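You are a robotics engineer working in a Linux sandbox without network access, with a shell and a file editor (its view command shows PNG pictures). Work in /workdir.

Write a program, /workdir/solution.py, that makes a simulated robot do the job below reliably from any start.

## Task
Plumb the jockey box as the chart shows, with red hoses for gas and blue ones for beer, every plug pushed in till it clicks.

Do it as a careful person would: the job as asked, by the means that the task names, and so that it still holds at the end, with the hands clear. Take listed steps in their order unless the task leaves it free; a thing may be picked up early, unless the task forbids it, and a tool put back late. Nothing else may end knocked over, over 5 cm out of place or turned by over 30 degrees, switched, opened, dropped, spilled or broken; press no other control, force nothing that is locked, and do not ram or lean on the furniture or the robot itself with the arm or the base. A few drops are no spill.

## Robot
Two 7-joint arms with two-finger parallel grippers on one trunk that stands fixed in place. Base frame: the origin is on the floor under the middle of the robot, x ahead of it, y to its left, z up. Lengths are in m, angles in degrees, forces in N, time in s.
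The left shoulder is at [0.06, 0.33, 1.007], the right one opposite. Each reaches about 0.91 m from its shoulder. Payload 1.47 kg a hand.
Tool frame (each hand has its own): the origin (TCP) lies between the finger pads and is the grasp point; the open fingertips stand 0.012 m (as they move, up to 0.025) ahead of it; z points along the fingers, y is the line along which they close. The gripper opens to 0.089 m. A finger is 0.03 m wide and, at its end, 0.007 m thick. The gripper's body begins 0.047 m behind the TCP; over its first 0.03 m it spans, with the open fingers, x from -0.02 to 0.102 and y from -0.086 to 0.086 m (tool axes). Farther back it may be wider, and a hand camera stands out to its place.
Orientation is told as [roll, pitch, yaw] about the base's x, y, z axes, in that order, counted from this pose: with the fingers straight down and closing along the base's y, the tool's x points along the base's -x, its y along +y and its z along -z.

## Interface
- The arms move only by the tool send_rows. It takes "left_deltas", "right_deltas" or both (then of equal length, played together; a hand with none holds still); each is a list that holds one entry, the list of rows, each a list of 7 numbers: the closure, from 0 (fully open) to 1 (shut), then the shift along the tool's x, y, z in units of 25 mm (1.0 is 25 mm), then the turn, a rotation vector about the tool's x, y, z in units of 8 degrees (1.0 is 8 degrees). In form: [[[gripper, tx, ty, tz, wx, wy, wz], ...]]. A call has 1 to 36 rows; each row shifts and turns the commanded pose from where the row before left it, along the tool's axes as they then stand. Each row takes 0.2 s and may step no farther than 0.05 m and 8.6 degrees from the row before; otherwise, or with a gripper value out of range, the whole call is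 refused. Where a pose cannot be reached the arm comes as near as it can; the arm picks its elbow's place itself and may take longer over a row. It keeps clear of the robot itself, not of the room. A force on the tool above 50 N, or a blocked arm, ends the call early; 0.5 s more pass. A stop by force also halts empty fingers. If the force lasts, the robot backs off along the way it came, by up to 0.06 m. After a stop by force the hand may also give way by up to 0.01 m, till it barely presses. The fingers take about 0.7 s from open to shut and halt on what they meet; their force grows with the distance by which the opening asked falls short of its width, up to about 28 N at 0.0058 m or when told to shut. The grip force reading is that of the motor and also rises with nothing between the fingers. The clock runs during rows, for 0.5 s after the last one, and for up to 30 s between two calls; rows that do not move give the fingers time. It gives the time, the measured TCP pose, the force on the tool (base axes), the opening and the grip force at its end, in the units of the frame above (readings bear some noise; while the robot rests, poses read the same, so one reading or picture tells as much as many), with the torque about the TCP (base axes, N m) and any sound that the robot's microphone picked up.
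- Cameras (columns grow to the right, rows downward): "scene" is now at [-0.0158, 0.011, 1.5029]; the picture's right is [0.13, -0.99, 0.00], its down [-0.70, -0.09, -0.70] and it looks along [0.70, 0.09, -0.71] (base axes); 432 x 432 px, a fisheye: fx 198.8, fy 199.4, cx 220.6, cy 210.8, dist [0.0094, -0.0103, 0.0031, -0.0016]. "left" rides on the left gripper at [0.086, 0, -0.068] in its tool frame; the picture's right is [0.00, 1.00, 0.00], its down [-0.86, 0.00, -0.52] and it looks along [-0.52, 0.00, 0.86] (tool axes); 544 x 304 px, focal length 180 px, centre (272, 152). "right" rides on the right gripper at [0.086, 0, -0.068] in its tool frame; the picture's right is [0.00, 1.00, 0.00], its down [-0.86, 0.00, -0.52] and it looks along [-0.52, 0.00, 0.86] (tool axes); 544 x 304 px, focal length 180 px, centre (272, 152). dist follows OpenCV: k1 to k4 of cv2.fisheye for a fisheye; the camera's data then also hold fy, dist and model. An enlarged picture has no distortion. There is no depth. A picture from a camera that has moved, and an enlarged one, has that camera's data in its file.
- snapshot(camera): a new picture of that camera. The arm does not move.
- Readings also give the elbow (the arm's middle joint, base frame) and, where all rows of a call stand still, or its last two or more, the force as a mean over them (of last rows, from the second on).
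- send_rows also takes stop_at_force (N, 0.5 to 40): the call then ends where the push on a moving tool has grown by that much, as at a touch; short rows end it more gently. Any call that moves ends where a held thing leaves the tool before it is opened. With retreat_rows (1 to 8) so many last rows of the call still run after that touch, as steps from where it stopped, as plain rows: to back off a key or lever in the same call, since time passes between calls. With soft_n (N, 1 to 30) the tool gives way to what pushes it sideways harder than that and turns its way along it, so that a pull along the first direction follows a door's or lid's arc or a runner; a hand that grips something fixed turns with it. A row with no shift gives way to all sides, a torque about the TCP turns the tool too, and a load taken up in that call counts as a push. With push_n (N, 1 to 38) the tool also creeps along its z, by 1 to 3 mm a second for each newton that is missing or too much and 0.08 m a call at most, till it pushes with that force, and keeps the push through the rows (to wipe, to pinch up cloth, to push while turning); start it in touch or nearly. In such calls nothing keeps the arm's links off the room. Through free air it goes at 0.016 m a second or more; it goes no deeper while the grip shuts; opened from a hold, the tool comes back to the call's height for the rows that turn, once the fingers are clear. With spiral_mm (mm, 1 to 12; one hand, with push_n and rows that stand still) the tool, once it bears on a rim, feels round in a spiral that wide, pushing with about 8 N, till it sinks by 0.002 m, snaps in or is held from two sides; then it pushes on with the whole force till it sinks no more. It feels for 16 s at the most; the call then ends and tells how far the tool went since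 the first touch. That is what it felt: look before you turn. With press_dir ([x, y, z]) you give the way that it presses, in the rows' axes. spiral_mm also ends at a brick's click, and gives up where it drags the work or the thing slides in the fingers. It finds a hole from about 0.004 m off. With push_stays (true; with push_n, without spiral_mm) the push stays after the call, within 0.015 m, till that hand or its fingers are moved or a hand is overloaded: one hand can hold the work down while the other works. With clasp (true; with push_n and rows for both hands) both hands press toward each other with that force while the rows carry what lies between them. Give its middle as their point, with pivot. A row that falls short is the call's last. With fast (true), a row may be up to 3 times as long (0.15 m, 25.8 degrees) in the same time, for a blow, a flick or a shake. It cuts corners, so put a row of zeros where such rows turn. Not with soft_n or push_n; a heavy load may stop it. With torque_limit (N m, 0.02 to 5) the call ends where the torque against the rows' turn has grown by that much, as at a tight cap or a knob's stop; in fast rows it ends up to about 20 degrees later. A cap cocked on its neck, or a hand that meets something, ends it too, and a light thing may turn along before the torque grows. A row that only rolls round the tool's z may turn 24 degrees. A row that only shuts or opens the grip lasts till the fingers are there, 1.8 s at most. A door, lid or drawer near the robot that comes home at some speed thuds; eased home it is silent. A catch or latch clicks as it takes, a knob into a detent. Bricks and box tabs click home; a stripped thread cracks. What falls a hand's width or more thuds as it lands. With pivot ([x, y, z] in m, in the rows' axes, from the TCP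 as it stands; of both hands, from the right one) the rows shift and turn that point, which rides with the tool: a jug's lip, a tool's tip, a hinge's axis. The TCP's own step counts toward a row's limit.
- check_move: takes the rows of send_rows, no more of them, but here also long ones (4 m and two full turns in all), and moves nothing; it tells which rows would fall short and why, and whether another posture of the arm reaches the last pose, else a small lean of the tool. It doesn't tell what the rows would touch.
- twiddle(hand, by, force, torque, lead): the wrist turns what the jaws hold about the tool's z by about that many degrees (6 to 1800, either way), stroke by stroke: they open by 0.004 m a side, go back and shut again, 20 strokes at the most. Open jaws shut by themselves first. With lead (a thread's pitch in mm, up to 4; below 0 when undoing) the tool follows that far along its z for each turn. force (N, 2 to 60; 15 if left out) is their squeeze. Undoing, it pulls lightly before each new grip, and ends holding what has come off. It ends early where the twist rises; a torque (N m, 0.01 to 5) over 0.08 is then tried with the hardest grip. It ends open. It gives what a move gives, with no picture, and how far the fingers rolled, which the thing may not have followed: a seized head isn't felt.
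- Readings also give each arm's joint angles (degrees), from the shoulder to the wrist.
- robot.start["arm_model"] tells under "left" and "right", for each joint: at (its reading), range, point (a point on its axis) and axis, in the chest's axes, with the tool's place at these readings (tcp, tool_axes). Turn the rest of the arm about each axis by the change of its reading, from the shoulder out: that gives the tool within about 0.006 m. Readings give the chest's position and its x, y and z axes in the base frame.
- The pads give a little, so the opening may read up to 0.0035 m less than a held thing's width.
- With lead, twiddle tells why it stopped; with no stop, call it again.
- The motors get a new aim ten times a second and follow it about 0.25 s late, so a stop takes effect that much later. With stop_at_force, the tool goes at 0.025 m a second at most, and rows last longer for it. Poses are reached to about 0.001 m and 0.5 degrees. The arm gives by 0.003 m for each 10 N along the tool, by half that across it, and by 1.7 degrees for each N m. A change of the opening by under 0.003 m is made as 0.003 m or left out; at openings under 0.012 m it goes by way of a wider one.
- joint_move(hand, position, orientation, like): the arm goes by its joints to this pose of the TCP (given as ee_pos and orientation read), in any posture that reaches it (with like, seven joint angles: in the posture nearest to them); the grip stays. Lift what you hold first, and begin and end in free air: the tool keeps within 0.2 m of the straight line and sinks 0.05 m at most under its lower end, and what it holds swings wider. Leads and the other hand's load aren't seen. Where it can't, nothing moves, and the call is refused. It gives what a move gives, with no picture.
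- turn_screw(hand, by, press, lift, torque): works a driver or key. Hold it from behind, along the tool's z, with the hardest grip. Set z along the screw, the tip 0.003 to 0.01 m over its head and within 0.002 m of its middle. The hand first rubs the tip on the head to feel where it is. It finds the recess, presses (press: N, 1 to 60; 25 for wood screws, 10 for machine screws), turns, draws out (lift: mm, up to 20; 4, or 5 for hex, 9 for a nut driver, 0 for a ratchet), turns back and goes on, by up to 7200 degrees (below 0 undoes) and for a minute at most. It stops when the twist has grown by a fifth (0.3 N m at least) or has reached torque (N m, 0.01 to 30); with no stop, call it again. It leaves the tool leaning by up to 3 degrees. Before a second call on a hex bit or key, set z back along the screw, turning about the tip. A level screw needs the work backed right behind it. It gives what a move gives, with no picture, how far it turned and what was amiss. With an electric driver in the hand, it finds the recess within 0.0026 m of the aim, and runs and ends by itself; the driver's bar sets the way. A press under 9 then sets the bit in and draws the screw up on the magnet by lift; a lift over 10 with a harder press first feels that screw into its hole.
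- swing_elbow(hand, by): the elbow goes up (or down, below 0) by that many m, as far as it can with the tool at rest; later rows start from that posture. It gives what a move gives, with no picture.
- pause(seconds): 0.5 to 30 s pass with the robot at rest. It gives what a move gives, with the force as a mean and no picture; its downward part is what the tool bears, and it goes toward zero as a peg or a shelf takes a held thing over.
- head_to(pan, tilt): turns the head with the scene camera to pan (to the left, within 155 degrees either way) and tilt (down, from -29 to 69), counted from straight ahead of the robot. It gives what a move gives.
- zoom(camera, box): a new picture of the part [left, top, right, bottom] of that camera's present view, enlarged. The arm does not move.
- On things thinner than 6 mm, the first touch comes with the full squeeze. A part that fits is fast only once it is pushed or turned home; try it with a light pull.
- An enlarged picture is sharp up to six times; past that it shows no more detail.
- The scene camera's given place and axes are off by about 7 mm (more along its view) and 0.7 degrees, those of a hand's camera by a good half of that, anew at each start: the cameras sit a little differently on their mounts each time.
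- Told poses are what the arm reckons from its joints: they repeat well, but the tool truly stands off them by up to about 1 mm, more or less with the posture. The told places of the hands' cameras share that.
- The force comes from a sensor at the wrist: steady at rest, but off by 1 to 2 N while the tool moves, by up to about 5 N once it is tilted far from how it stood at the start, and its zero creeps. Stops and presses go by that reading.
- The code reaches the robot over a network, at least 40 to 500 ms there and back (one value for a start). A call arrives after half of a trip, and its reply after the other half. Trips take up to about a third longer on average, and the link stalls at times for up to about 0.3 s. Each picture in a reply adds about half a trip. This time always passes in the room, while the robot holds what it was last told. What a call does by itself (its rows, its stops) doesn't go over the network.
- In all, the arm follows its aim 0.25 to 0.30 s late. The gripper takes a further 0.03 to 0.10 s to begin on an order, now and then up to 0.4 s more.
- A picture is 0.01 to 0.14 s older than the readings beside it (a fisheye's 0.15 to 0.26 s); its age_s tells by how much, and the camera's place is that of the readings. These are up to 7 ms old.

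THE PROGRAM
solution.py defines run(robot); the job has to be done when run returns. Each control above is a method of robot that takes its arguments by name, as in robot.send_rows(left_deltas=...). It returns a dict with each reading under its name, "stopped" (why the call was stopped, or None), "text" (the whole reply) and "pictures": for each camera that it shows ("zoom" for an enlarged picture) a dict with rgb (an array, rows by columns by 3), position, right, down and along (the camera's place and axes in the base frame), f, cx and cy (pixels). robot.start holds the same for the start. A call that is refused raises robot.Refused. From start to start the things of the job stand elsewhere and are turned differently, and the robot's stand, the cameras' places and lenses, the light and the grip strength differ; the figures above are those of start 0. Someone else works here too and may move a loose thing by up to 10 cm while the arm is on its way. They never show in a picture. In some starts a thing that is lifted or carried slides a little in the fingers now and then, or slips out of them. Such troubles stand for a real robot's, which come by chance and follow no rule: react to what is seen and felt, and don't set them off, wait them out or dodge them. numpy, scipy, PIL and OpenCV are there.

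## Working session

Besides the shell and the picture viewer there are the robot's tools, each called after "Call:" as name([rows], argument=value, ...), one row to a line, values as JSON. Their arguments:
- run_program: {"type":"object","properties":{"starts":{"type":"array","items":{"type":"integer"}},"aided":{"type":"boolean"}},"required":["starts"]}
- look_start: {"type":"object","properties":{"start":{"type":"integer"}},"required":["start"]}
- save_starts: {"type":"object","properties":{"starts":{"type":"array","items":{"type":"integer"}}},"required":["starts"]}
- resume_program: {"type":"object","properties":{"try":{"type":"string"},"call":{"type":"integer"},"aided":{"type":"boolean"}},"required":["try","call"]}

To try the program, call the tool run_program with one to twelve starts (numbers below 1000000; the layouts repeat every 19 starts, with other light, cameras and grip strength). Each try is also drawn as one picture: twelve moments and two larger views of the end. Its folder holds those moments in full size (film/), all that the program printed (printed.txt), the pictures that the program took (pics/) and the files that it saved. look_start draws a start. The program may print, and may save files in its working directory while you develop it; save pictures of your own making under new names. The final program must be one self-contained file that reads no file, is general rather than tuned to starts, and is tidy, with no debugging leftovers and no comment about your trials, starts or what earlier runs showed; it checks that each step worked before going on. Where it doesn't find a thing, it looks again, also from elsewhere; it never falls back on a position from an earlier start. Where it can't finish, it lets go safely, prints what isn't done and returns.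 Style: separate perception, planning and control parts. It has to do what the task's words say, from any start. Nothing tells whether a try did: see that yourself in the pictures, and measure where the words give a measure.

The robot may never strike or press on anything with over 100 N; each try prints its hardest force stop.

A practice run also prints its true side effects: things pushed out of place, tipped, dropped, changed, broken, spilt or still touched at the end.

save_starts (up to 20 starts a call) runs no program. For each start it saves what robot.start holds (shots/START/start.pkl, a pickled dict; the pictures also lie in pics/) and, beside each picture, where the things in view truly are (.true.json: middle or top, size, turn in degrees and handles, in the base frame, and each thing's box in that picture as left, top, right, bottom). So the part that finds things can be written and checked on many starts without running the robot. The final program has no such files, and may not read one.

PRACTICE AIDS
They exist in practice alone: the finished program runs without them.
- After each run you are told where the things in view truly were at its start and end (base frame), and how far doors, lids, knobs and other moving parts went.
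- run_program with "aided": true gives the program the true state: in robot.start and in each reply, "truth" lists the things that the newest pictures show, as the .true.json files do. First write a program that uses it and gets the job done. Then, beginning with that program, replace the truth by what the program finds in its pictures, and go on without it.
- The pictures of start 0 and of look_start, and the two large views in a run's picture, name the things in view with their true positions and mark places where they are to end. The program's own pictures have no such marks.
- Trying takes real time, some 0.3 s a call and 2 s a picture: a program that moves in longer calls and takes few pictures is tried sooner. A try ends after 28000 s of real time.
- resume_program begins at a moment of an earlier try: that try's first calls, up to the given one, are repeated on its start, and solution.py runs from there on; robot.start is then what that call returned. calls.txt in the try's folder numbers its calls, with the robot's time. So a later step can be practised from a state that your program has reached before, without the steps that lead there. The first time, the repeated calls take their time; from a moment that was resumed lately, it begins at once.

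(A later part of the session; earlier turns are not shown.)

```bash
cd /workdir && ls && python mk.py dev && python mk.py lib && wc -l solution.py src/*.py && cat src/7_job.py
```

```text
arches.pkl
armdev.py
br.py
common.py
dev.py
devtail.py
ds.py
e1.py
e2.py
e3.py
e4.py
e5.py
e6.py
ed.py
exp.py
exp1.py
heldset.pkl
lib0.py
mk.py
mont.py
pics
pv.py
rd.py
runs
scm.py
seg.py
sg.py
shots
sm.py
sol.py
solution.py
src
src_v1
src_v2
src_v3
src_v4
src_v5
st.py
start0
svm.py
t1.py
t10.py
t11.py
t12.py
t13.py
t14.py
t15.py
t16.py
t17.py
t18.py
t19.py
t2.py
t20.py
t21.py
t22.py
t23.py
t24.py
t25.py
t26.py
t3.py
t30.py
t31.py
t32.py
t33.py
t4.py
t5.py
t6.py
t7.py
t8.py
t9.py
v
viz.py
x1.py
x2.py
x3.py
x4.py
  2405 solution.py
    94 src/0_head.py
   399 src/1_perception.py
   312 src/2_hoses.py
    80 src/3_bench.py
   211 src/4_model.py
   632 src/5_plans.py
   199 src/6_control.py
   403 src/7_job.py
  4735 total


# ======================================================================================
# The job
# ======================================================================================

USUAL_TABLE = 0.74
MOST_ROUNDS = 60
WIDE_OPENING = 0.08
# A pull on a finished hose with more than this many newtons could rock its keg.
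GENTLE = 6
START_GAP = 0.005
PUSHES = np.r_[13:25:2, 25:31:0.6]
PULLS = -np.minimum(4 + np.arange(24), 14)
# How far the hand turns, in radians, for each newton metre that bends a plug in its socket.
BENDING_GIVE = 0.05
SEARCH = 0.001 * np.array([(0, 0), (0, 1.8), (0, -1.8), (2, 0), (-2, 0), (0, 3.6), (0, -3.6),
                           (2, 2.5), (-2, 2.5), (2, -2.5), (-2, -2.5)])
ROCKING = np.radians([(0, 0.5, 0), (0, 0, 0.3), (0, -0.5, 0), (0, 0, -0.3)])


class Job:
    def __init__(self, robot):
        self.link, self.head, self.bench = Link(robot), Head(robot), None
        self.hands = {name: Hand(self.link, name) for name in HANDS}

    # ---- Getting to know the bench ----

    def find_bench(self):
        """Look from one angle after another till all the fixtures show; give the pictures in which they do."""
        for _ in Head.ANGLES:
            self.head.take_next_angle()
            tiles = self.head.raw_views()
            fixtures, table = find_fixtures(table_view(tiles, USUAL_TABLE))
            if sorted(fixture.kind for fixture in fixtures) == ["box", "keg", "keg", "regulator"]:
                self.bench = Bench(table, fixtures)
                return tiles
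        raise Trouble("the two kegs, the regulator and the box were not all found")

    def look_round(self):
        """Measure the sockets and the cameras' mounts, and read which drink each socket is for."""
        tiles, sightings = self.find_bench(), []
        bench, fixtures = self.bench, self.bench.fixtures
        for tile in tiles:
            rings = find_rings(tile)
            sightings += [("scene", tile, fixture, match_rings(tile, rings, fixture, [0, 1], 0.012)) for fixture in fixtures]
        for hand in self.hands.values():
            sightings += self.tour(hand)
        mounts = adjust([sighting for sighting in sightings if sighting[3] is not None], fixtures)
        self.head.mount = mounts["scene"]
        for name, hand in self.hands.items():
            hand.mount = mounts[name]
        bench.table = float(np.median([fixture.middle[2] - KINDS[fixture.kind][2] for fixture in fixtures]))
        top = table_view([tile.corrected(self.head.mount) for tile in tiles], bench.table)
        bench.colour, bench.outline = find_table(top, bench.table, fixtures)
        for keg, drink in zip(sorted(bench.kegs, key=lambda keg: greenness(top, keg)), DRINKS):
            keg.drinks = (drink, drink)
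        for fixture in fixtures:
            if fixture.kind != "keg":
                fixture.drinks = DRINKS if reads_cider(top, fixture, 1) > reads_cider(top, fixture, 0) else DRINKS[::-1]
        bench.sockets = [Socket(fixture, index) for fixture in fixtures for index in (0, 1)]
        note_bench(self, sightings, mounts)  #DEV

    def tour(self, hand):
        """Show a hand's camera the nearest keg and panel from several sides."""
        sightings, side = [], SIDE[hand.name]
        keg, panel = (max((fixture for fixture in self.bench.fixtures if (fixture.kind == "keg") == is_keg),
                          key=lambda fixture: side * fixture.middle[1]) for is_keg in (True, False))
        stops = [(keg, pose_at(keg.middle + [-0.02, 0, 0.15], side * np.radians(yaw), np.radians(pitch)))
                 for yaw, pitch in ((190, 13), (100, 18), (95, 75), (135, 75))]
        for yaw, rise in ((45, 0.15), (0, 0.09)):
            yaw = bearing(panel.back) + side * np.radians(yaw)
            stops.append((panel, pose_at(panel.middle - 0.2 * heading(yaw) + rise * UP, yaw, -0.2)))
        for fixture, pose in stops:
            ways = ([pose], [aloft(pose, hand.name, self.bench), pose])
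            way = next((way for way in ways if way_is_clear([hand.pose] + way, self.bench, 0.04) and hand.reaches(way)), None)
            if way is not None:
                hand.go(*way)
                view = hand.raw_view(fixture.points, 0.07)
                sightings.append((hand.name, view, fixture, match_rings(view, find_rings(view), fixture, [0, 1], 0.06)))
        self.withdraw(hand)
        return sightings

    def look_over(self):
        top = table_view(self.head.views(), self.bench.table)
        follow_fixtures(top, self.bench)
        survey = survey_table(top, self.bench)
        note_survey(self, top, survey)  #DEV
        return survey

    def choose(self, plans):
        """The first of these plans that the arms can follow."""
        for plan in plans:
            ways = [(errand.grasp.hand, errand.waypoints) for errand in plan]
            ways += [(errand.tipping.hand, errand.tipping.waypoints) for errand in plan if errand.tipping]
            if all(self.hands[name].reaches(way) for name, way in ways):
                return plan
        return None

    # ---- Getting away ----

    def shed(self, hand, pull):
        """Get rid of a hose that has caught on the hand and pulls it this way: give way, point the camera
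        along the pull so that the hose slides off it, and draw back."""
        hand.move(moved(hand.here, 0.04 * pull), stop_at_force=10)
        pose = hand.here
        yaw = min((bearing(-pull) + 2 * np.pi * turns for turns in (-1, 0, 1)), key=lambda yaw: abs(yaw - pose[3]) + 9 * (not can_face(yaw, hand.name)))
        pose = pose_at(np.r_[pose[:2], max(pose[2], self.bench.table + 0.12)], yaw, -0.7)
        way = [pose, moved(pose, 0.08 * heading(yaw) + 0.03 * UP)]
        if way_is_clear([hand.here] + way, self.bench):
            hand.move(*way, stop_at_force=10)

    def withdraw(self, hand):
        """Feel the way up and over to the waiting place."""
        park, rest = park_pose(hand.name), hand.force
        for _ in range(5):
            top = aloft(hand.pose, hand.name, self.bench)
            ways = ([top, park], [top, np.r_[park[:3], top[3:]]], [np.r_[top[:3], hand.pose[3:]]])
            if hand.move(*next((way for way in ways if hand.reaches(way)), ways[-1]), stop_at_force=8) or not self.link.touched:
                break
            note("HOOKED", (hand.force - rest).round(1)); note_scene(self)  #DEV
            self.shed(hand, unit(hand.force - rest))
        hand.settle_in_park()

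    def leave(self, hand, opening):
        """Let go, back off along the fingers and go to wait."""
        if not hand.is_parked:
            hand.jaws(opening)
            hand.move(moved(hand.here, -0.08 * hand.tool[1][:, 2]), stop_at_force=8)
            self.withdraw(hand)

    # ---- Taking hold ----

    def sight(self, hand, grasp):
        """Look at a plug or hose from close by and say at which pose to take it."""
        point, yaw = grasp.pose[:3], grasp.pose[3]
        view = hand.view([point], 0.045)
        if grasp.plug:
            plug = plug_near(view, point, bearing(grasp.plug.axis), grasp.colour, self.bench)
            found = plug and (plug.at(HOLD_DISTANCE), yaw + wrap(bearing(plug.axis) - bearing(grasp.plug.axis)))
        else:
            found = hose_near(view, point, yaw, grasp.colour)
        note_sight(view, grasp, found)  #DEV
        if found:
            return pose_at(*found, *grasp.pose[4:])
        if self.bench.missed(grasp.pose):
            return grasp.pose
        raise Trouble(f"the {grasp.colour} hose does not show where it was seen")

    def on_table(self, hand, pose):
        """The pose at which the fingertips, as they stand, would touch the table astride this grasp."""
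        return moved(pose, (self.bench.table + fingertip_drop(pose, hand.read("width")) - pose[2]) * rising(pose))

    def touch_table(self, hand, pose):
        """Lower the hand, which is nearly there, till the fingertips just touch the table."""
        low, rest = self.on_table(hand, pose), hand.force[2]
        for _ in range(9):
            hand.nudge(np.r_[0.5 * (low[:2] - hand.point[:2]), -0.001])
            if hand.force[2] - rest > 1.3:
                break
        note("   touch", round((hand.point[2] - low[2]) * 1000, 1), ((hand.point - low[:3])[:2] * 1000).round(1))  #DEV
        if abs(hand.point[2] - low[2]) > 0.004:
            raise Trouble("the fingertips did not come down on the table")
        hand.nudge((0.0005 + 0.0003 * (hand.force[2] - rest)) * UP)

    def take(self, hand, grasp):
        hand.jaws(grasp.opening)
        hand.go(grasp.approach[0])
        hand.go(*grasp.approach[1:], stop_at_force=8)
        pose = self.sight(hand, grasp)
        low = self.on_table(hand, pose)
        hand.go(moved(low, 0.024 * rising(pose)), stop_at_force=8)
        hand.go(moved(low, 0.0035 * rising(pose)), step=0.003, stop_at_force=4)
        self.touch_table(hand, pose)
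        if abs(pose[5]) > 0.2:
            hand.jaws(2 * BODY_RADIUS + 0.003)
            self.touch_table(hand, pose)
        hand.jaws(0)
        if not (hand.holds_plug if grasp.plug else hand.holds_hose):
            raise Trouble("the fingers did not close on the plug or hose alone")
        return Grip.at(pose, hand.point[2] - self.bench.table)

    # ---- Plugging in ----

    def line_up(self, hand, socket, grip):
        """Look at the plug in the fingers and at its socket; give the pose with the tip before the hole."""
        if not hand.holds_plug:
            raise Trouble("the plug has slipped out of the fingers")
        inward = socket.fixture.inward
        view = hand.view([hand.point, socket.point], 0.025)
        axes = hand.tool[1] @ FINGERS_DOWN @ turn([0, grip.lean, 0])
        shift, tilt, plug_fit = find_held_plug(view, socket.colour, hand.point + axes @ grip.middle, axes)
        point, ring_fit = locate_ring(view, socket.point, inward, socket.colour, 0.014)
        note("   ring", round(ring_fit, 2), ((point - socket.point) * 1000).round(1), "plug", round(plug_fit, 2), (shift * 1000).round(1), np.degrees(tilt).round(1))  #DEV
        note_held(hand, "standoff", grip, view)  #DEV
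        if ring_fit < 0.4:
            raise Trouble(f"{socket} is not where it was seen")
        grip = grip.slipped(shift + [0, 0, 0.0005], tilt)
        start = moved(grip.pose_before(socket, hand.pose, START_GAP), point - socket.point)
        if plug_fit < 0.15 or not way_is_clear([start, moved(start, (START_GAP + STEM_END) * inward)], self.bench, -0.002):
            raise Trouble("the plug has slipped in the fingers")
        return start

    def ease_along(self, hand, socket, aim, rest, pushes):
        """Push a plug along its socket with these forces in turn, and yield its depth after each.

        The hand gives way to what pushes the plug sideways or bends it, and rocks it, so that it cannot wedge.
        """
        inward, frame, trim = socket.fixture.inward, plug_axes(aim, socket), np.zeros(3)
        for count, push in enumerate(pushes):
            (force, torque), (tcp, axes) = hand.load - rest, hand.tool
            lever = tcp - hand.point + HOLD_DISTANCE * inward - 0.008 * inward
            trim = np.clip(trim + BENDING_GIVE * (torque + np.cross(lever, force)) @ frame * [0, 1, 1], -0.09, 0.09)
            rocking = ROCKING[count % 4] * np.clip(count - 3, 0, 5)
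            twist = 0.8 * rotvec_of(turn(frame @ (trim + rocking)) @ tool_of(aim)[1] @ axes.T)
            advance = np.clip(0.0007 * (push + force @ inward), -0.003, 0.003)
            hand.nudge(advance * inward + 0.0003 * (force - inward * (force @ inward)) + np.cross(twist, lever), twist)
            note("      bend", ((torque + np.cross(lever, force)) @ frame).round(2), np.degrees(trim).round(1))  #DEV
            yield (hand.point - aim[:3]) @ inward - START_GAP

    def press_in(self, hand, socket, aim, rest):
        """Push on till the plug clicks home or will not go farther; False if it has not moved at all."""
        clicks, depths = self.link.clicks, []
        for depth in self.ease_along(hand, socket, aim, rest, PUSHES):
            depths.append(depth)
            socket.filled, progress = self.link.clicks > clicks, depth - depths[0]
            if socket.filled or progress > STEM_END + 0.003 or (len(depths) > 6 and progress < 0.001):
                break
        note("   pressed", len(depths) - 1, socket.filled, round(depth * 1000, 1), (hand.force - rest[0]).round(1))  #DEV
        hand.nudge(0.0004 * (hand.force - rest[0]))
        return progress >= 0.001

    def draw_out(self, hand, socket, aim, rest):
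        """Work a plug that has not clicked out of its socket; False if it sticks."""
        return any(depth < 0.004 for depth in self.ease_along(hand, socket, aim, rest, PULLS))

    def feel_in(self, hand, socket, start, rest):
        """Feel for the hole round the place where it was seen and press the plug in; unless it clicks, draw it out again."""
        inward, face = socket.fixture.inward, 0.0
        for left, up in SEARCH:
            aim = moved(start, plug_axes(start, socket) @ [0, left, up])
            hand.go(moved(aim, -0.007 * inward), step=0.005, stop_at_force=8)
            hand.move(aim, step=0.004, stop_at_force=6)
            hand.move(moved(aim, (START_GAP + face + 0.008) * inward), step=0.0016, stop_at_force=9)
            depth = (hand.point - aim[:3]) @ inward - START_GAP
            note("   mouth", left, up, round(depth * 1000, 1))  #DEV
            in_hole = hand.holds_plug and depth > face + 0.0025 and self.press_in(hand, socket, aim, rest)
            for _ in range(3):
                if in_hole and not socket.filled and not self.draw_out(hand, socket, aim, rest):
                    self.press_in(hand, socket, aim, rest)
                else:
                    break
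            if socket.filled:
                return
            hand.move(moved(aim, -0.003 * inward), step=0.004, stop_at_force=15)
            if in_hole or not hand.holds_plug:
                return
            face = depth

    def push_home(self, hand, socket, grip):
        standoff, rest = hand.pose, hand.load
        for _ in range(4):
            self.feel_in(hand, socket, self.line_up(hand, socket, grip), rest)
            if socket.filled:
                return
            hand.go(standoff, step=0.005, stop_at_force=15)
        raise Trouble(f"no click at {socket}")

    # ---- Carrying ----

    def go_back(self, hands, ways):
        """Lead the hands back along these ways from where they have come to."""
        nearest = int(np.argmin(hands[0].distances(np.array(ways[0]))))
        return move_together(hands, [way[nearest::-1] for way in ways], stop_at_force=10)

    def set_down(self, hand):
        low = np.r_[hand.pose[:2], self.bench.table + fingertip_drop(hand.pose, 0) + 0.002, hand.pose[3:]]
        hand.move(low, step=0.004, stop_at_force=4)

    def put_back(self, errands):
        """Lay a hose back to where it lay."""
        hands = [self.hands[errand.grasp.hand] for errand in errands]
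        if hands:
            self.go_back(hands, [[moved(errand.grasp.pose, 0.015 * rising(errand.grasp.pose))] + errand.lift for errand in errands])
        for hand in hands:
            self.set_down(hand)

    def put_aside(self, errand, anchor, survey):
        """Lay down the free end of a hose that is plugged in at `anchor`."""
        hand = self.hands[errand.grasp.hand]
        way = next((way for way in ways_aside(errand.grasp, hand.pose, anchor, survey, self.bench) if hand.reaches(way)), None)
        if way:
            hand.move(*way, stop_at_force=10)
        self.set_down(hand)

    def deliver(self, hand, errand, grip):
        try:
            hand.go(*errand.carry, stop_at_force=10 if errand.socket or errand.tipping else GENTLE)
            if errand.socket:
                self.push_home(hand, errand.socket, grip)
            else:
                self.set_down(hand)
        except Trouble:
            self.bench.misses.append(errand.carry[-1])
            self.go_back([hand], [errand.lift[-1:] + errand.carry])
            raise

    @contextmanager
    def tipped(self, tipping):
        """Hold a keg tipped back for a while, if the errand asks for that."""
        if tipping is None:
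            yield
            return
        hand = self.hands[tipping.hand]
        hand.jaws(WIDE_OPENING)
        hand.go(tipping.approach[0])
        hand.go(*tipping.approach[1:], step=0.01, stop_at_force=8)
        hand.jaws(0)
        try:
            if abs(hand.read("width") - KEG_BLOCK_DEPTH) > 0.006:
                raise Trouble("the fingers did not close on the keg's top")
            hand.go(*tipping.back, step=0.005, stop_at_force=35)
            note_scene(self)  #DEV
            yield
            tipping.keg.points = tipping.upright
        finally:
            self.go_back([hand], [tipping.arc])
            self.leave(hand, WIDE_OPENING)

    def carry_out(self, plan, survey):
        hands, grips, under_way = [self.hands[errand.grasp.hand] for errand in plan], [], []
        note_plan(plan)  #DEV
        try:
            for hand, busy in zip(hands, plan):
                grips.append(self.take(hand, busy.grasp))
            under_way = list(plan)
            if not move_together(hands, [errand.lift for errand in plan], stop_at_force=GENTLE):
                raise Trouble("the hose could not be lifted")
            note_scene(self)  #DEV
            for hand, busy, grip in zip(hands, plan, grips):
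                with self.tipped(busy.tipping):
                    self.deliver(hand, busy, grip)
                note_scene(self)  #DEV
                under_way.remove(busy)
                self.leave(hand, busy.grasp.opening)
        except Trouble as trouble:
            print(f"{trouble}; trying again")
            note("TROUBLE", trouble)  #DEV
            note_scene(self)  #DEV
            self.bench.misses.append(busy.grasp.pose)
            holding = [errand for errand in under_way if self.hands[errand.grasp.hand].read("width") > 0.002]
            if holding and plan[0].socket and plan[0].socket.filled:
                self.put_aside(holding[0], plan[0].socket, survey)
            else:
                self.put_back(holding)
            for hand, errand in zip(hands, plan):
                self.leave(hand, errand.grasp.opening)

    # ---- The whole job ----

    def let_go(self):
        for hand in self.hands.values():
            with suppress(Trouble):
                self.leave(hand, max(hand.read("width"), PLUG_OPENINGS[0]))

    def plumb(self):
        """Look, plan and act, again and again, till every socket has its plug."""
        planner, blanks = Planner(self.bench), 0
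        for _ in range(MOST_ROUNDS):
            if all(socket.filled for socket in self.bench.sockets) or blanks > len(Head.ANGLES):
                break
            survey = self.look_over()
            plan = self.choose(planner.plans(survey))
            blanks = 0 if plan else blanks + 1
            if plan is None:
                note("NOPLAN")  #DEV
                self.bench.misses.clear()
                self.head.take_next_angle()
                continue
            with suppress(Trouble):
                self.carry_out(plan, survey)
            self.let_go()
        self.look_over()  #DEV

    def work(self):
        for hand in self.hands.values():
            hand.settle_in_park()
        self.look_round()
        self.plumb()
        left_over = [str(socket) for socket in self.bench.sockets if not socket.filled]
        if left_over:
            raise Trouble("no plug is in " + ", ".join(left_over))


def run(robot):
    job = Job(robot)
    try:
        job.work()
        print("All four hoses are plugged in, each plug with a click.")
    except Trouble as trouble:
        if job.bench:
            job.let_go()
        print(f"The jockey box is not fully plumbed: {trouble}.")
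```

```bash
cd /workdir && cat src/5_plans.py
```

```text
# ---- Taking hold ---------------------------------------------------------------------

CRUISE_HEIGHT = 0.32
HOVER_HEIGHT = 0.05
CARRY_HEIGHT = 0.22
SWING_HEIGHT = 0.24
LOOK_GAP = 0.04
# How far a held plug may be from the socket of its other end, and how far apart the tips of a stretched hose lie.
TAUT, STRETCHED = 0.57, 0.752
# How much of a hose, from the tip of its plug on, stands straight out of a socket.
STUB = 0.17
# A hose that is held farther than this behind its plug does not follow where the fingers point.
LONG_LEAD = 0.16
PLUG_OPENINGS = (0.032, 0.027, 0.023)
HOSE_OPENINGS = (0.026, 0.018)
# How a hand may stand over what it takes: (turn from the way that the plug points, lean, roll).
FOR_SOCKET = {kind: [(0, lean, roll) for lean in leans for roll in (0, -0.16, 0.16)] for kind, leans in LEANS.items()}
FOR_PLUG_SHIFT = [(flip, 0.17 * (not roll), roll) for flip in (0, np.pi) for roll in (0, -0.16, 0.16, -0.3, 0.3, -0.42, 0.42)]
FOR_HOSE_SHIFT = [(flip, 0, roll) for flip in (0, np.pi) for roll in (0, -0.2, 0.2)]


@dataclass(eq=False)
class Grasp:
    """A way to take a plug, or (with no plug) to take its hose `behind` the plug."""
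    hand: str
    colour: str
    pose: np.ndarray
    flip: float
    opening: float
    plug: Plug = None
    behind: float = 0.0
    cost: float = 0.0
    approach: list = None

    @property
    def rise(self):
        """How high the hand has to be for the plug to be off the table."""
        return 0.04 + 0.5 * min(self.behind, LONG_LEAD)

    def is_free_of(self, strands, bench):
        return overhang(self.pose[:3], self.pose[3], strands, bench) < BLOCKED

    @property
    def hover(self):
        return moved(self.pose, HOVER_HEIGHT * rising(self.pose))

    @property
    def grip(self):
        return Grip.at(self.pose, fingertip_drop(self.pose, self.opening))


def can_face(yaw, hand):
    """Whether the hand's wrist may be able to take this yaw."""
    return -60 < SIDE[hand] * np.degrees(yaw) < 320


def can_reach(pose, hand):
    return can_face(pose[3], hand) and extension(pose, hand) < 0.63 and stretch(pose, hand) > 0.17


def aloft(pose, hand, bench):
    """The pose above this one from which the hand travels, drawn in where the arm is short."""
    shoulder = shoulder_of(hand)[:2]
    reach = np.clip(stretch(pose, hand), 0.26, 0.55)
    return pose_at(np.r_[shoulder + reach * unit(pose[:2] - shoulder), bench.table + CRUISE_HEIGHT], pose[3], -0.15)


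def has_approach(grasp, survey, bench):
    """Find a way from the waiting place to just over a grasp; False if the hand has no room there.

    Where a finished hose is in the way, the hand comes down in front of it and moves in low.
    """
    if grasp.approach is None:
        top = aloft(grasp.pose, grasp.hand, bench)
        ways = ([moved(top, [-back, 0, 0]), moved(grasp.hover, [-front, 0, 0.04 * (front < 0.05)]), grasp.hover]
                for back, front in ((0, 0), (0.05, 0.017), (0.1, 0.033), (0.08, 0.07), (0.12, 0.11)))
        ways = [way for way in ways if stretch(way[0], grasp.hand) > 0.15] or [[top, moved(grasp.hover, 0.04 * UP), grasp.hover]]
        grasp.approach = next((way for way in sorted(ways, key=lambda way: not keeps_off(way[:2], survey.strands))
                               if way_is_clear([park_pose(grasp.hand)] + way + [grasp.pose], bench, opening=grasp.opening)), [])
    return bool(grasp.approach)


def grasps_at(point, axis, openings, others, stances, hands, survey, bench, **what):
    """The ways for these hands to close their fingers round what lies at this point along this axis.

    The upper finger of a hand that is well rolled passes over a hose that lies beside a plug.
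    """
    rooms, over_hoses = (finger_rooms(point, bearing(axis), things) for things in (others, others[others[:, 2] > bench.table + 0.007]))
    over_hoses = np.where(rooms > 0.009, over_hoses - BODY_RADIUS, rooms)
    for hand, (flip, lean, roll), turns in itertools.product(hands, stances, (-1, 0, 1)):
        pose = pose_at(point, bearing(axis) + flip + 2 * np.pi * turns, -lean, roll)
        room = np.where(np.array([1, -1]) * roll * np.cos(flip) > 0.25, over_hoses, rooms).min()
        opening = next((opening for opening in openings[bool(roll):] if opening / 2 + 0.008 < room), None)
        misses = bench.missed(pose)
        if not opening or misses > 1 or not can_reach(pose, hand) or bench.inside(point) < 0.012:
            continue
        hindered = min(overhang(point, pose[3], survey.strands, bench), 2 * BLOCKED)
        if overhang(point, pose[3], low_ones(survey.strands, bench), bench) < BLOCKED and clearance(pose, bench, opening)[0] > 0.004:
            yield Grasp(hand, pose=pose, flip=flip, opening=opening, **what,
                        cost=8 * (openings[0] - opening) + 0.6 * abs(roll) + 0.5 * abs(lean - stances[0][1]) * (not roll) + hindered
                        + 0.1 * misses + max(stretch(point, hand) - 0.5, 0) + 0.03 * abs(SIDE[hand] * pose[3] - np.pi / 2))


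def clutter_round(plug, survey):
    """All that lies on the table but the plug itself."""
    offset = survey.clutter - plug.face
    along, across = offset @ plug.axis, offset @ np.cross(UP, plug.axis)
    own = (np.abs(across) < 0.016) & (along > BODY_END - 0.012) & (along < 0.012)
    others = [other.at(run) for other in survey.plugs if other is not plug for run in np.arange(BODY_END, STEM_END, 0.003)]
    paths = [hose.path for hose in survey.hoses if hose is not survey.hose_of(plug)]
    return np.vstack([survey.clutter[~own], np.reshape(others, (-1, 3))] + paths)


def clutter_beside(hose, survey):
    """All that lies on the table but this hose and its plugs."""
    own = hose.spots
    widths = np.where(np.arange(len(own)) < len(hose.path), 0.008, 0.016)
    distances, nearest = cKDTree(own[:, :2]).query(survey.clutter[:, :2])
    return np.vstack([survey.clutter[distances > widths[nearest]]] + [other.path for other in survey.hoses if other is not hose])


def plug_grasps(plug, stances, survey, bench, hands=HANDS):
    """The ways to take a plug straight from the table, the best first."""
    if not isinstance(plug, Plug):
        return []
    grasps = grasps_at(plug.at(HOLD_DISTANCE), plug.axis, PLUG_OPENINGS, clutter_round(plug, survey), stances, hands,
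                       survey, bench, colour=plug.colour, plug=plug)
    return sorted(grasps, key=lambda grasp: grasp.cost)


def socket_grasps(plug, kind, survey, bench, hands=HANDS):
    """The ways to take a plug so that it can go on into a socket of this kind, the best first."""
    return [grasp for grasp in plug_grasps(plug, FOR_SOCKET[kind], survey, bench, hands)
            if grasp.is_free_of(survey.strands, bench) and has_approach(grasp, survey, bench)]


def hose_grasps(hose, end, survey, bench, hands):
    """The ways to take a hose near one end."""
    path, others = hose.path_from(end), clutter_beside(hose, survey)
    run = arc_lengths(path)
    for distance in np.arange(0.025, min(run[-1] - 0.02, HOSE_LENGTH / 2 - hose.hidden(end)), 0.015):
        ahead, point, back = (path[np.searchsorted(run, distance + shift)] for shift in (-0.015, 0, 0.015))
        behind = distance + hose.hidden(end) + HOLD_DISTANCE - FERRULE_END
        for grasp in grasps_at(point, heading(bearing(ahead - back)), HOSE_OPENINGS, others, FOR_HOSE_SHIFT, hands,
                               survey, bench, colour=hose.colour, behind=behind):
            grasp.cost += 0.25 + 4 * behind
            yield grasp


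# ---- Carrying ------------------------------------------------------------------------

@dataclass(eq=False)
class Errand:
    """One hand's part of a plan: take hold, lift (in step with the other hand, if that has a
    part too), and carry to a socket or to a place on the table."""
    grasp: Grasp
    lift: list
    carry: list
    socket: Socket = None
    tipping: "Tipping" = None

    @property
    def waypoints(self):
        end = [self.grasp.grip.pose_before(self.socket, self.carry[-1], -STEM_END - 0.008)] if self.socket else []
        return self.grasp.approach + [self.grasp.pose] + self.lift + self.carry + end


def lifted(grasp, rise, back):
    """The pose to which a hand rises from a grasp, drawing back along the hose and coming upright."""
    away = min(2 * rise, 0.1) * (rising(grasp.pose) - UP) - back * heading(grasp.pose[3] + grasp.flip)
    return pose_at(grasp.pose[:3] + rise * UP + away, *grasp.pose[3:5])


def has_room_at(socket, grip, like, hand, bench):
    way = [grip.pose_before(socket, like, gap) for gap in (LOOK_GAP, -STEM_END)]
    return extension(way[1], hand) < 0.615 and way_is_clear(way, bench)


def ways_to_panel(start, grip, hand, socket, bench):
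    """Ways to a socket of the regulator or the box, the plainest first."""
    for roll in sorted(np.linspace(-0.9, 0.9, 13), key=abs):
        like = pose_at(socket.point, bearing(socket.fixture.back), 0, roll)
        if abs(like[3] - start[3]) < np.radians(280) and has_room_at(socket, grip, like, hand, bench):
            staged = moved(grip.pose_before(socket, like, LOOK_GAP + 0.025), 0.02 * UP)
            for share, back in ((0.7, 0.02), (0.7, 0.07), (0.2, 0.07), (0.2, 0.14)):
                middle = moved(start + share * (staged - start), [-back, 0, 0.02])
                yield [middle, staged, grip.pose_before(socket, like, LOOK_GAP)]


def ways_to_keg(start, grip, hand, socket, bench):
    """Ways to a socket on a keg; the hand tips over while it points across, where the wrist turns freely."""
    for angle in (120, 105, 135, 90, 150, 160, 170, 75, 185):
        like = pose_at(socket.point, SIDE[hand] * np.radians(angle))
        if has_room_at(socket, grip, like, hand, bench):
            over = grip.pose_before(socket, like, LOOK_GAP)
            for back in (0.08, 0.15):
                middle = pose_at(over[:3] + [-back, 0, 0.03], SIDE[hand] * np.radians(min(angle, 120)), 0.75 * over[4])
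                yield [middle, moved(over, [-0.02, 0, 0.03]), over]


def way_to(socket, start, grip, hand, bench, tether=None):
    """The best clear way to a socket that leaves slack in a hose tied at `tether`; None if there is none."""
    ways = (ways_to_keg if socket.on_keg else ways_to_panel)(start, grip, hand, socket, bench)
    if bench.misses:
        ways = sorted(ways, key=lambda way: bench.missed(way[-1]))
    return next((way for way in ways if is_slack([start] + way, tether) and way_is_clear([start] + way, bench, loaded=True)), None)


def is_slack(way, tether):
    if tether is None:
        return True
    spans = [np.linalg.norm(pose[:3] - tether) for pose in way]
    return max(spans) <= max(spans[0], TAUT)


def tether_of(hose):
    return hose.anchor and hose.anchor.at(FERRULE_END)


def lifting_ways(hose, grasps, waiting, survey, bench):
    """Ways on which both hands raise a hose, round the front of any that arch over it, till the second is at `waiting`."""
    side, waiting = SIDE[grasps[1].hand], np.r_[waiting, bench.table + CARRY_HEIGHT]
    ends = [pose_at(point, SIDE[grasp.hand] * np.pi / 2, grasp.pose[4])
            for grasp, point in zip(grasps, (waiting - [0, 0.5 * side, 0], waiting))]
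    firsts = [lifted(grasp, 0.05, 0.015) for grasp in grasps]
    middle = np.mean(firsts, 0)[:3]

    def stage(span, front, height):
        share = min(span / np.linalg.norm(firsts[0][:3] - firsts[1][:3]), 1)
        points = [middle + share * (first[:3] - middle) for first in firsts]
        return [pose_at([max(min(point[0], front), 0.22), point[1], bench.table + height], *first[3:5])
                for point, first in zip(points, firsts)]

    routes = [[stage(0.56, max(first[0] for first in firsts) - back, CARRY_HEIGHT)] for back in (0.0, 0.04, 0.08)]
    front = survey.strands[:, 0].min(initial=np.inf) - 0.05
    if front < hose.path[:, 0].max():
        routes.insert(0, [stage(0.63, front, 0.15), stage(0.58, front, CARRY_HEIGHT + 0.08)])
    for route in routes:
        ways = [list(way) for way in zip(firsts, *route, ends)]
        if all(way_is_clear([grasp.pose] + way, bench, loaded=True) and keeps_off([grasp.pose] + way, survey.strands)
               for grasp, way in zip(grasps, ways)):
            yield ways


def liftings(hose, hands, kinds, waiting, survey, bench):
    """Grasps of these hands on both plugs of a hose, fit for sockets of these kinds, and ways to lift it."""
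    if not all(isinstance(end, Plug) for end in hose.ends) or abs(hose.path[0, 1] - hose.path[-1, 1]) < 0.2:
        return
    plugs = sorted(hose.ends, key=lambda plug: SIDE[hands[1]] * plug.face[1])
    choices = [socket_grasps(plug, kind, survey, bench, [hand]) for plug, kind, hand in zip(plugs, kinds, hands)]
    for grasps in sorted(itertools.product(*choices), key=lambda pair: pair[0].cost + pair[1].cost):
        yield from ((grasps, lifts) for lifts in itertools.islice(lifting_ways(hose, grasps, waiting, survey, bench), 2))


def hands_for(panel, bench):
    """The hand away from the keg that belongs to this socket, and the one on its side."""
    return HANDS[::-1] if bench.keg_socket(panel).point[1] > panel.point[1] else HANDS


def two_handed_plans(hose, panel, survey, bench):
    """Plans that take a hose by both its plugs and connect it, first at the panel, then at the keg."""
    keg, hands = bench.keg_socket(panel), hands_for(panel, bench)
    waiting = (keg.point[0] - 0.19, panel.point[1] + SIDE[hands[1]] * min(abs(keg.point[1] - panel.point[1]) + 0.1, 0.42))
    for grasps, lifts in liftings(hose, hands, (panel.fixture.kind, "keg"), waiting, survey, bench):
        carries = [way_to(socket, lift[-1], grasp.grip, grasp.hand, bench, tether) for grasp, lift, socket, tether
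                   in zip(grasps, lifts, (panel, keg), (lifts[1][-1][:3], panel.at(FERRULE_END)))]
        if all(carries):
            yield [Errand(*parts) for parts in zip(grasps, lifts, carries, (panel, keg))]


def relay_plans(hose, panel, survey, bench):
    """Plans for a panel that only the hand on the keg's side reaches: the other lays its plug down for that hand."""
    waiting = panel.point[:2] - [0.2, 0]
    for (far, near), lifts in liftings(hose, hands_for(panel, bench), ("keg", panel.fixture.kind), waiting, survey, bench):
        carry = way_to(panel, lifts[1][-1], near.grip, near.hand, bench, lifts[0][-1][:3])
        for aside in itertools.islice(ways_aside(far, lifts[0][-1], panel, survey, bench), 2 if carry else 0):
            yield [Errand(near, lifts[1], carry, panel), Errand(far, lifts[0], aside)]


def one_handed_plans(hose, end, socket, survey, bench):
    """Plans that take one plug and push it into this socket."""
    for grasp in socket_grasps(end, socket.fixture.kind, survey, bench):
        lift = lifted(grasp, 0.12 if socket.on_keg else 0.06, 0.025)
        way = way_to(socket, lift, grasp.grip, grasp.hand, bench, tether_of(hose))
        if way and way_is_clear([grasp.pose, lift], bench) and keeps_off([grasp.pose, lift, way[0]], survey.strands):
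            yield [Errand(grasp, [lift], way, socket)]
< truncated lines 289-368 >
...f.crowded[hose, other] for other in later).sum(0)
                + highest(weight * self.hindered[hose, arch] for arch, weight in zip((None,) + built, self.ARCH_WEIGHTS)).sum(0))

    def difficulty(self, hose, panel, later, built):
        """Of each colour the long connection should come first, as the short one bows out over more of the table."""
        longer = any(other.colour == panel.colour and other not in built and span_of(other, self.bench) > span_of(panel, self.bench)
                     for other in self.panels)
        return self.access(hose, later, built) + sum(self.burdened[hose, other] for other in later) + 2 * BLOCKED * longer

    def beginnings(self):
        """For each hose and socket to begin with, the cost of the easiest order."""
        costs = {}
        for hoses, panels in itertools.product(itertools.permutations(self.hoses), itertools.permutations(self.panels, len(self.hoses))):
            if hoses and all(hose.colour == panel.colour for hose, panel in zip(hoses, panels)):
                cost = sum(self.difficulty(hoses[i], panels[i], hoses[i + 1:], panels[:i]) for i in range(len(hoses)))
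                costs[hoses[0], panels[0]] = np.minimum(cost, costs.get((hoses[0], panels[0]), np.inf))
        return costs

    def cost(self):
        return np.min(list(self.beginnings().values()) or [[0.0]], axis=0)


# ---- Moving a hose to a better place -------------------------------------------------

@dataclass
class Lays:
    """Ways in which a hose may lie once one end has been laid down anew: its lines from that end, and
    the roots from which it runs straight there.

    Held low, a hose is drawn along its own course. Held `high`, it stretches out, and its other plug comes
    straight toward the hand. Either way it has to be pulled; pushed back along itself, it bulges and springs.
    """
    high: bool
    lines: np.ndarray
    roots: np.ndarray
    costs: np.ndarray

    @classmethod
    def of(cls, line, high, anchored, survey, bench):
        tips = np.array(list(itertools.product(np.arange(0.2, 0.72, 0.015), np.arange(-0.68, 0.69, 0.02), [bench.table + BODY_RADIUS])))
        length, travel = arc_lengths(line)[-1], np.linalg.norm(tips - line[0], axis=1)
        fixed = STUB * anchored
        reaches = np.minimum(0.33 + travel + (high or anchored), length - fixed)
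        roots = points_along(line, reaches)
        spans = np.linalg.norm(tips - roots, axis=1)
        slack = (STRETCHED - fixed - 0.05 * anchored if high or anchored else np.linalg.norm(line[0] - roots, axis=1)) - spans
        runs = np.linspace(0, STRETCHED if high or anchored else length, LINE_POINTS)[:, None]
        lines = np.where((runs < spans)[..., None], tips + runs[..., None] * unit(roots - tips), points_along(line, reaches + runs - spans))
        good = (travel > 0.04) & (bench.inside(tips) > 0.03) & (slack > 0 if anchored else slack < 0.03)
        lays = cls(high, lines.swapaxes(0, 1), roots, 0.07 * travel + (5 if anchored else 1) * np.maximum(slack - 0.01, 0)).only(good)
        near_part = lays.lines[:, :50:3]
        lays.costs += ramp(distance_to_fixtures(near_part, bench).min(1), 0.03, 0)
        return lays.only(cKDTree(survey.strands[:, :2]).query(near_part[..., :2])[0].min(1) > 0.02 * high - 0.001)

    def only(self, rows):
        return Lays(self.high, self.lines[rows], self.roots[rows], self.costs[rows])

    def holds(self, grasp, start):
        """The poses of a hand with this grasp that lay the end down, and the effort to get there from `start`."""
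        points, yaws = plugs_on(self.lines)
        points, turns = points - grasp.behind * heading(yaws), wrap(yaws + grasp.flip - start[3])
        travel = np.linalg.norm((points - start[:3])[:, :2], axis=1)
        return (np.column_stack(np.broadcast_arrays(*points.T, start[3] + turns, grasp.pose[4], 0)),
                self.costs + 0.03 * np.abs(turns) + (not self.high) * (0.02 + 0.2 * travel + grasp.behind)
                + 2 * np.maximum(stretch(points, grasp.hand) - 0.58, 0))


def swing(grasp, lift, pose, root, bench):
    """Waypoints on which a hand raises a hose, swings it about `root` into line with a pose, and draws it there."""
    def raised(like, span):
        offset = (like[:3] - root) * [1, 1, 0]
        spot = root + (min(np.linalg.norm(offset), span) - 0.07) * unit(offset)
        return pose_at(np.r_[spot[:2], bench.table + SWING_HEIGHT], like[3], pose[4])

    return [raised(lift, np.inf), raised(pose, STRETCHED - STEM_END + HOLD_DISTANCE - grasp.behind), raised(pose, np.inf)]


def way_down(grasp, pose):
    """The last waypoints before a hand lays a hose down at this pose; they lay its dangling end out."""
    return [moved(pose, grasp.rise * UP + 0.3 * min(grasp.behind, LONG_LEAD) * heading(pose[3] + grasp.flip)), moved(pose, 0.012 * UP)]


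def can_lay(grasp, way, tether, strands, bench):
    return (all(can_face(pose[3], grasp.hand) for pose in way) and is_slack(way, tether)
            and way_is_clear(way, bench, loaded=True, opening=grasp.opening) and keeps_off(way, strands))


def free_end_costs(lines, hose, anchor, survey, bench):
    """How hard it is to take the free plug of a hose that is plugged in at `anchor`, for each of these lines."""
    others = (crowding(lines, other.line(other.ends[0])[None]) for other in survey.hoses if other is not hose)
    return (taking_costs(lines, hands_for(anchor, bench)[1], bench)
            + highest(others)[0] + hindrance(*plugs_on(lines), survey.strands, bench))


def ways_aside(grasp, start, anchor, survey, bench):
    """Ways to lay down a held plug whose hose has been plugged in at `anchor`, the best first."""
    lays = Lays.of(np.array([start[:3], anchor.at(STEM_END - STUB), anchor.at(STEM_END)]), False, True, survey, bench)
    poses, efforts = lays.holds(grasp, start)
    costs = efforts + free_end_costs(lays.lines, survey.hose_of(grasp.plug), anchor, survey, bench)
    ways = (way_down(grasp, pose) for pose in poses[np.argsort(costs)[:200]])
    return itertools.islice((way for way in ways if can_lay(grasp, [start] + way, anchor.at(FERRULE_END), survey.strands, bench)), 10)


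@dataclass
class Shift:
    """A way to lay a hose down anew: how hard the job is after it, what it takes, and how far it moves each end."""
    hose: Hose
    grasp: Grasp
    pose: np.ndarray
    root: np.ndarray
    after: float
    effort: float
    moves: dict

    def plans(self, strands, survey, bench):
        """Its plan, if the hand has room for it and keeps off these parts of the finished hoses."""
        grasp = self.grasp
        lift = lifted(grasp, grasp.rise, 0.005 + 0.1 * grasp.behind)
        way = ([] if self.root is None else swing(grasp, lift, self.pose, self.root, bench)) + way_down(grasp, self.pose)
        if (grasp.is_free_of(strands, bench) and has_approach(grasp, survey, bench) and way_is_clear([grasp.pose, lift], bench)
                and keeps_off([grasp.pose, lift], strands) and can_lay(grasp, [lift] + way, tether_of(self.hose), strands, bench)):
            yield [Errand(grasp, [lift], way)]


def shifts_by(hose, end, survey, bench, hands=HANDS, least=0.0):
    """The best shifts of a hose by this end that move its other end by `least` or more."""
    grasps = plug_grasps(end, FOR_PLUG_SHIFT, survey, bench, hands) + list(hose_grasps(hose, end, survey, bench, hands))
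    grasps, line = sorted(grasps, key=lambda grasp: grasp.cost)[:24], hose.line(end)
    can_rise = not hose.anchor and cKDTree(survey.strands[:, :2]).query(line[:, :2])[0].min() > 0.02
    for high in {False, bool(can_rise)}:
        lays = Lays.of(line, high, bool(hose.anchor), survey, bench)
        lays = lays.only(np.linalg.norm(lays.lines[:, -1] - line[-1], axis=1) >= least)
        if not grasps or not len(lays.lines):
            continue
        after = (free_end_costs(lays.lines, hose, hose.anchor, survey, bench) if hose.anchor
                 else Outlook(survey, bench, hose, lays).cost())
        upset = 0.1 + high * sum(0.4 * burden(other.line(other.ends[0])[None], line[None])[0] for other in hose.under)
        for grasp in grasps:
            poses, efforts = lays.holds(grasp, grasp.pose)
            order = np.argsort(after + efforts)
            if grasp.behind > LONG_LEAD and not high:
                order = order[(poses[order, :3] - grasp.pose[:3]) @ heading(grasp.pose[3] + grasp.flip) < 0.1]
            for i in order[[rank for rank in (0, 3, 10, 30, 80) if rank < len(order)]]:
                moves = dict(zip((end, hose.other(end)), np.linalg.norm((lays.lines[i] - line)[[0, -1], :2], axis=1)))
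                yield Shift(hose, grasp, poses[i], lays.roots[i] if high else None, after[i], upset + efforts[i] + 0.4 * grasp.cost, moves)


# ---- A hose under a keg --------------------------------------------------------------

@dataclass
class Tipping:
    """How a hand takes a keg by the block on its top, and the arc from upright on which it tips it back."""
    hand: str
    keg: Fixture
    approach: list
    arc: list
    back: list
    upright: np.ndarray

    @property
    def waypoints(self):
        return self.approach + self.back + self.arc[:1]


def tipping_of(keg, rim_distance, bench):
    """Tip a keg till a plug can pass under it, so far from the point of the rim that it stands on."""
    hand, lean = HANDS[int(keg.middle[1] < 0)], bench.lean_of(keg)
    hinge = np.cross(UP, keg.back)
    pivot = keg.middle + turn(lean * hinge) @ (KEG_RADIUS * keg.back - KINDS["keg"][2] * UP)
    grip = (KEG_BLOCK_OFFSET - KEG_RADIUS) * keg.back + (KINDS["keg"][2] - 0.01) * UP

    def holding(angle):
        return pose_at(pivot + turn(angle * hinge) @ grip, bearing(keg.back) + SIDE[hand] * np.pi / 2, 0.6, SIDE[hand] * angle)

    angles = np.linspace(0, np.arcsin(min(0.026 / rim_distance, 0.35)), 8)
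    over = moved(holding(lean), 0.06 * UP)
    return Tipping(hand, keg, [aloft(over, hand, bench), over, holding(lean)], [holding(angle) for angle in angles],
                   [holding(angle) for angle in angles if angle > lean], pivot + (keg.points - pivot) @ turn(lean * hinge))


def keg_on(hose, bench):
    """The keg that stands on a hose, if any."""
    return next((keg for keg in bench.kegs if np.linalg.norm((hose.path - keg.middle)[:, :2], axis=1).min()
                 < KEG_RADIUS - 0.006 + min(0.5 * bench.lean_of(keg), 0.012)), None)


def unpinning_plans(hose, keg, survey, bench):
    """Plans in which one hand tips a keg and the other draws the hose out from under it."""
    stuck = min(hose.ends, key=lambda end: np.linalg.norm(hose.path_from(end)[0] - keg.middle))
    line = hose.line(stuck)
    away = np.linalg.norm((line - keg.middle)[:, :2], axis=1)
    tipping = tipping_of(keg, KEG_RADIUS + (keg.middle - line[away.argmin()]) @ keg.back, bench)
    shifts = shifts_by(hose, hose.other(stuck), survey, bench, set(HANDS) - {tipping.hand}, arc_lengths(line)[away < KEG_RADIUS + 0.02][-1])
    for shift in sorted(shifts, key=lambda shift: shift.after + shift.effort):
        yield from ([replace(errand, tipping=tipping)] for errand, in shift.plans(survey.strands, survey, bench))


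# ---- What to do next -----------------------------------------------------------------

def shifting_options(hose, now, survey, bench):
    """Costs and plans of the shifts that make the job easier than it is `now`, or at least move a plug that cannot be taken.

    A hose that hangs over the table's edge is taken by that end.
    """
    ends = [end for end in hose.ends if not isinstance(end, Socket)]
    hanging = [end for end in ends if bench.inside(hose.line(end)[:30]).min() < -0.04]
    stuck = [end for end in ends if not socket_grasps(end, "box", survey, bench)]
    for shift in (shift for end in hanging or ends for shift in shifts_by(hose, end, survey, bench)):
        is_gain = shift.after < now - 0.06
        if is_gain or any(shift.moves[some] > 0.06 for some in stuck or ends):
            cost = shift.after + shift.effort + (0 if is_gain else 0.5 if stuck else 1.2)
            yield cost, shift.plans(survey.strands, survey, bench)
            if shift.root is None and len(survey.strands):
                yield cost + 0.25, shift.plans(low_ones(survey.strands, bench), survey, bench)


def best_first(options):
    return (plan for _, some in sorted(options, key=lambda option: option[0]) for plan in itertools.islice(some, 10))


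def plans_for(survey, bench, wariness):
    """First comes a hose that is plugged in at one end only or lies under a keg; then whatever leaves the easiest job.

    The `wariness` is added to the cost of shifts. A hose for which a plan exists is easier to get at than it looks.
    """
    for hose in survey.hoses:
        if hose.anchor:
            end = hose.other(hose.anchor)
            yield from one_handed_plans(hose, end, bench.keg_socket(hose.anchor), survey, bench)
            now = free_end_costs(hose.line(end)[None], hose, hose.anchor, survey, bench)[0]
            yield from itertools.islice(best_first(shifting_options(hose, now, survey, bench)), 20)
        elif keg_on(hose, bench):
            yield from itertools.islice(unpinning_plans(hose, keg_on(hose, bench), survey, bench), 20)
    outlook, options = Outlook(survey, bench), []
    free = [hose for hose in survey.hoses if not hose.anchor and not keg_on(hose, bench)]
    for (hose, panel), (cost,) in outlook.beginnings().items():
        if hose in free:
            cost -= 0.5 * outlook.access(hose, set(outlook.hoses) - {hose}, ())[0]
            options += [(cost, two_handed_plans(hose, panel, survey, bench)), (cost + 0.2, relay_plans(hose, panel, survey, bench))]
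            options += [(cost + 1.8, one_handed_plans(hose, end, panel, survey, bench)) for end in hose.ends]
    for hose in free:
        options += [(cost + wariness, some) for cost, some in shifting_options(hose, outlook.cost()[0], survey, bench)]
    yield from itertools.islice(best_first(options), 100)


class Planner:
    """Offers plans, and grows wary of shifting hoses about when that has not made the job easier."""

    def __init__(self, bench):
        self.bench, self.done, self.easiest, self.flops = bench, 0, np.inf, 0

    def take_stock(self, survey):
        done, cost = sum(socket.filled for socket in self.bench.sockets), Outlook(survey, self.bench).cost()[0]
        if done > self.done:
            self.done, self.easiest, self.flops = done, np.inf, 0
        self.flops += cost > self.easiest - 0.06
        self.easiest = min(self.easiest, cost)

    def plans(self, survey):
        """Every plan worth trying, the best first; the last ones chance pushing a finished hose aside."""
        self.take_stock(survey)
        note("   stock", round(self.easiest, 2), self.flops)  #DEV
        yield from plans_for(survey, self.bench, 0.2 * self.flops)
        if len(survey.strands):
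            yield from plans_for(replace(survey, strands=NOTHING), self.bench, 0.2 * self.flops)
```

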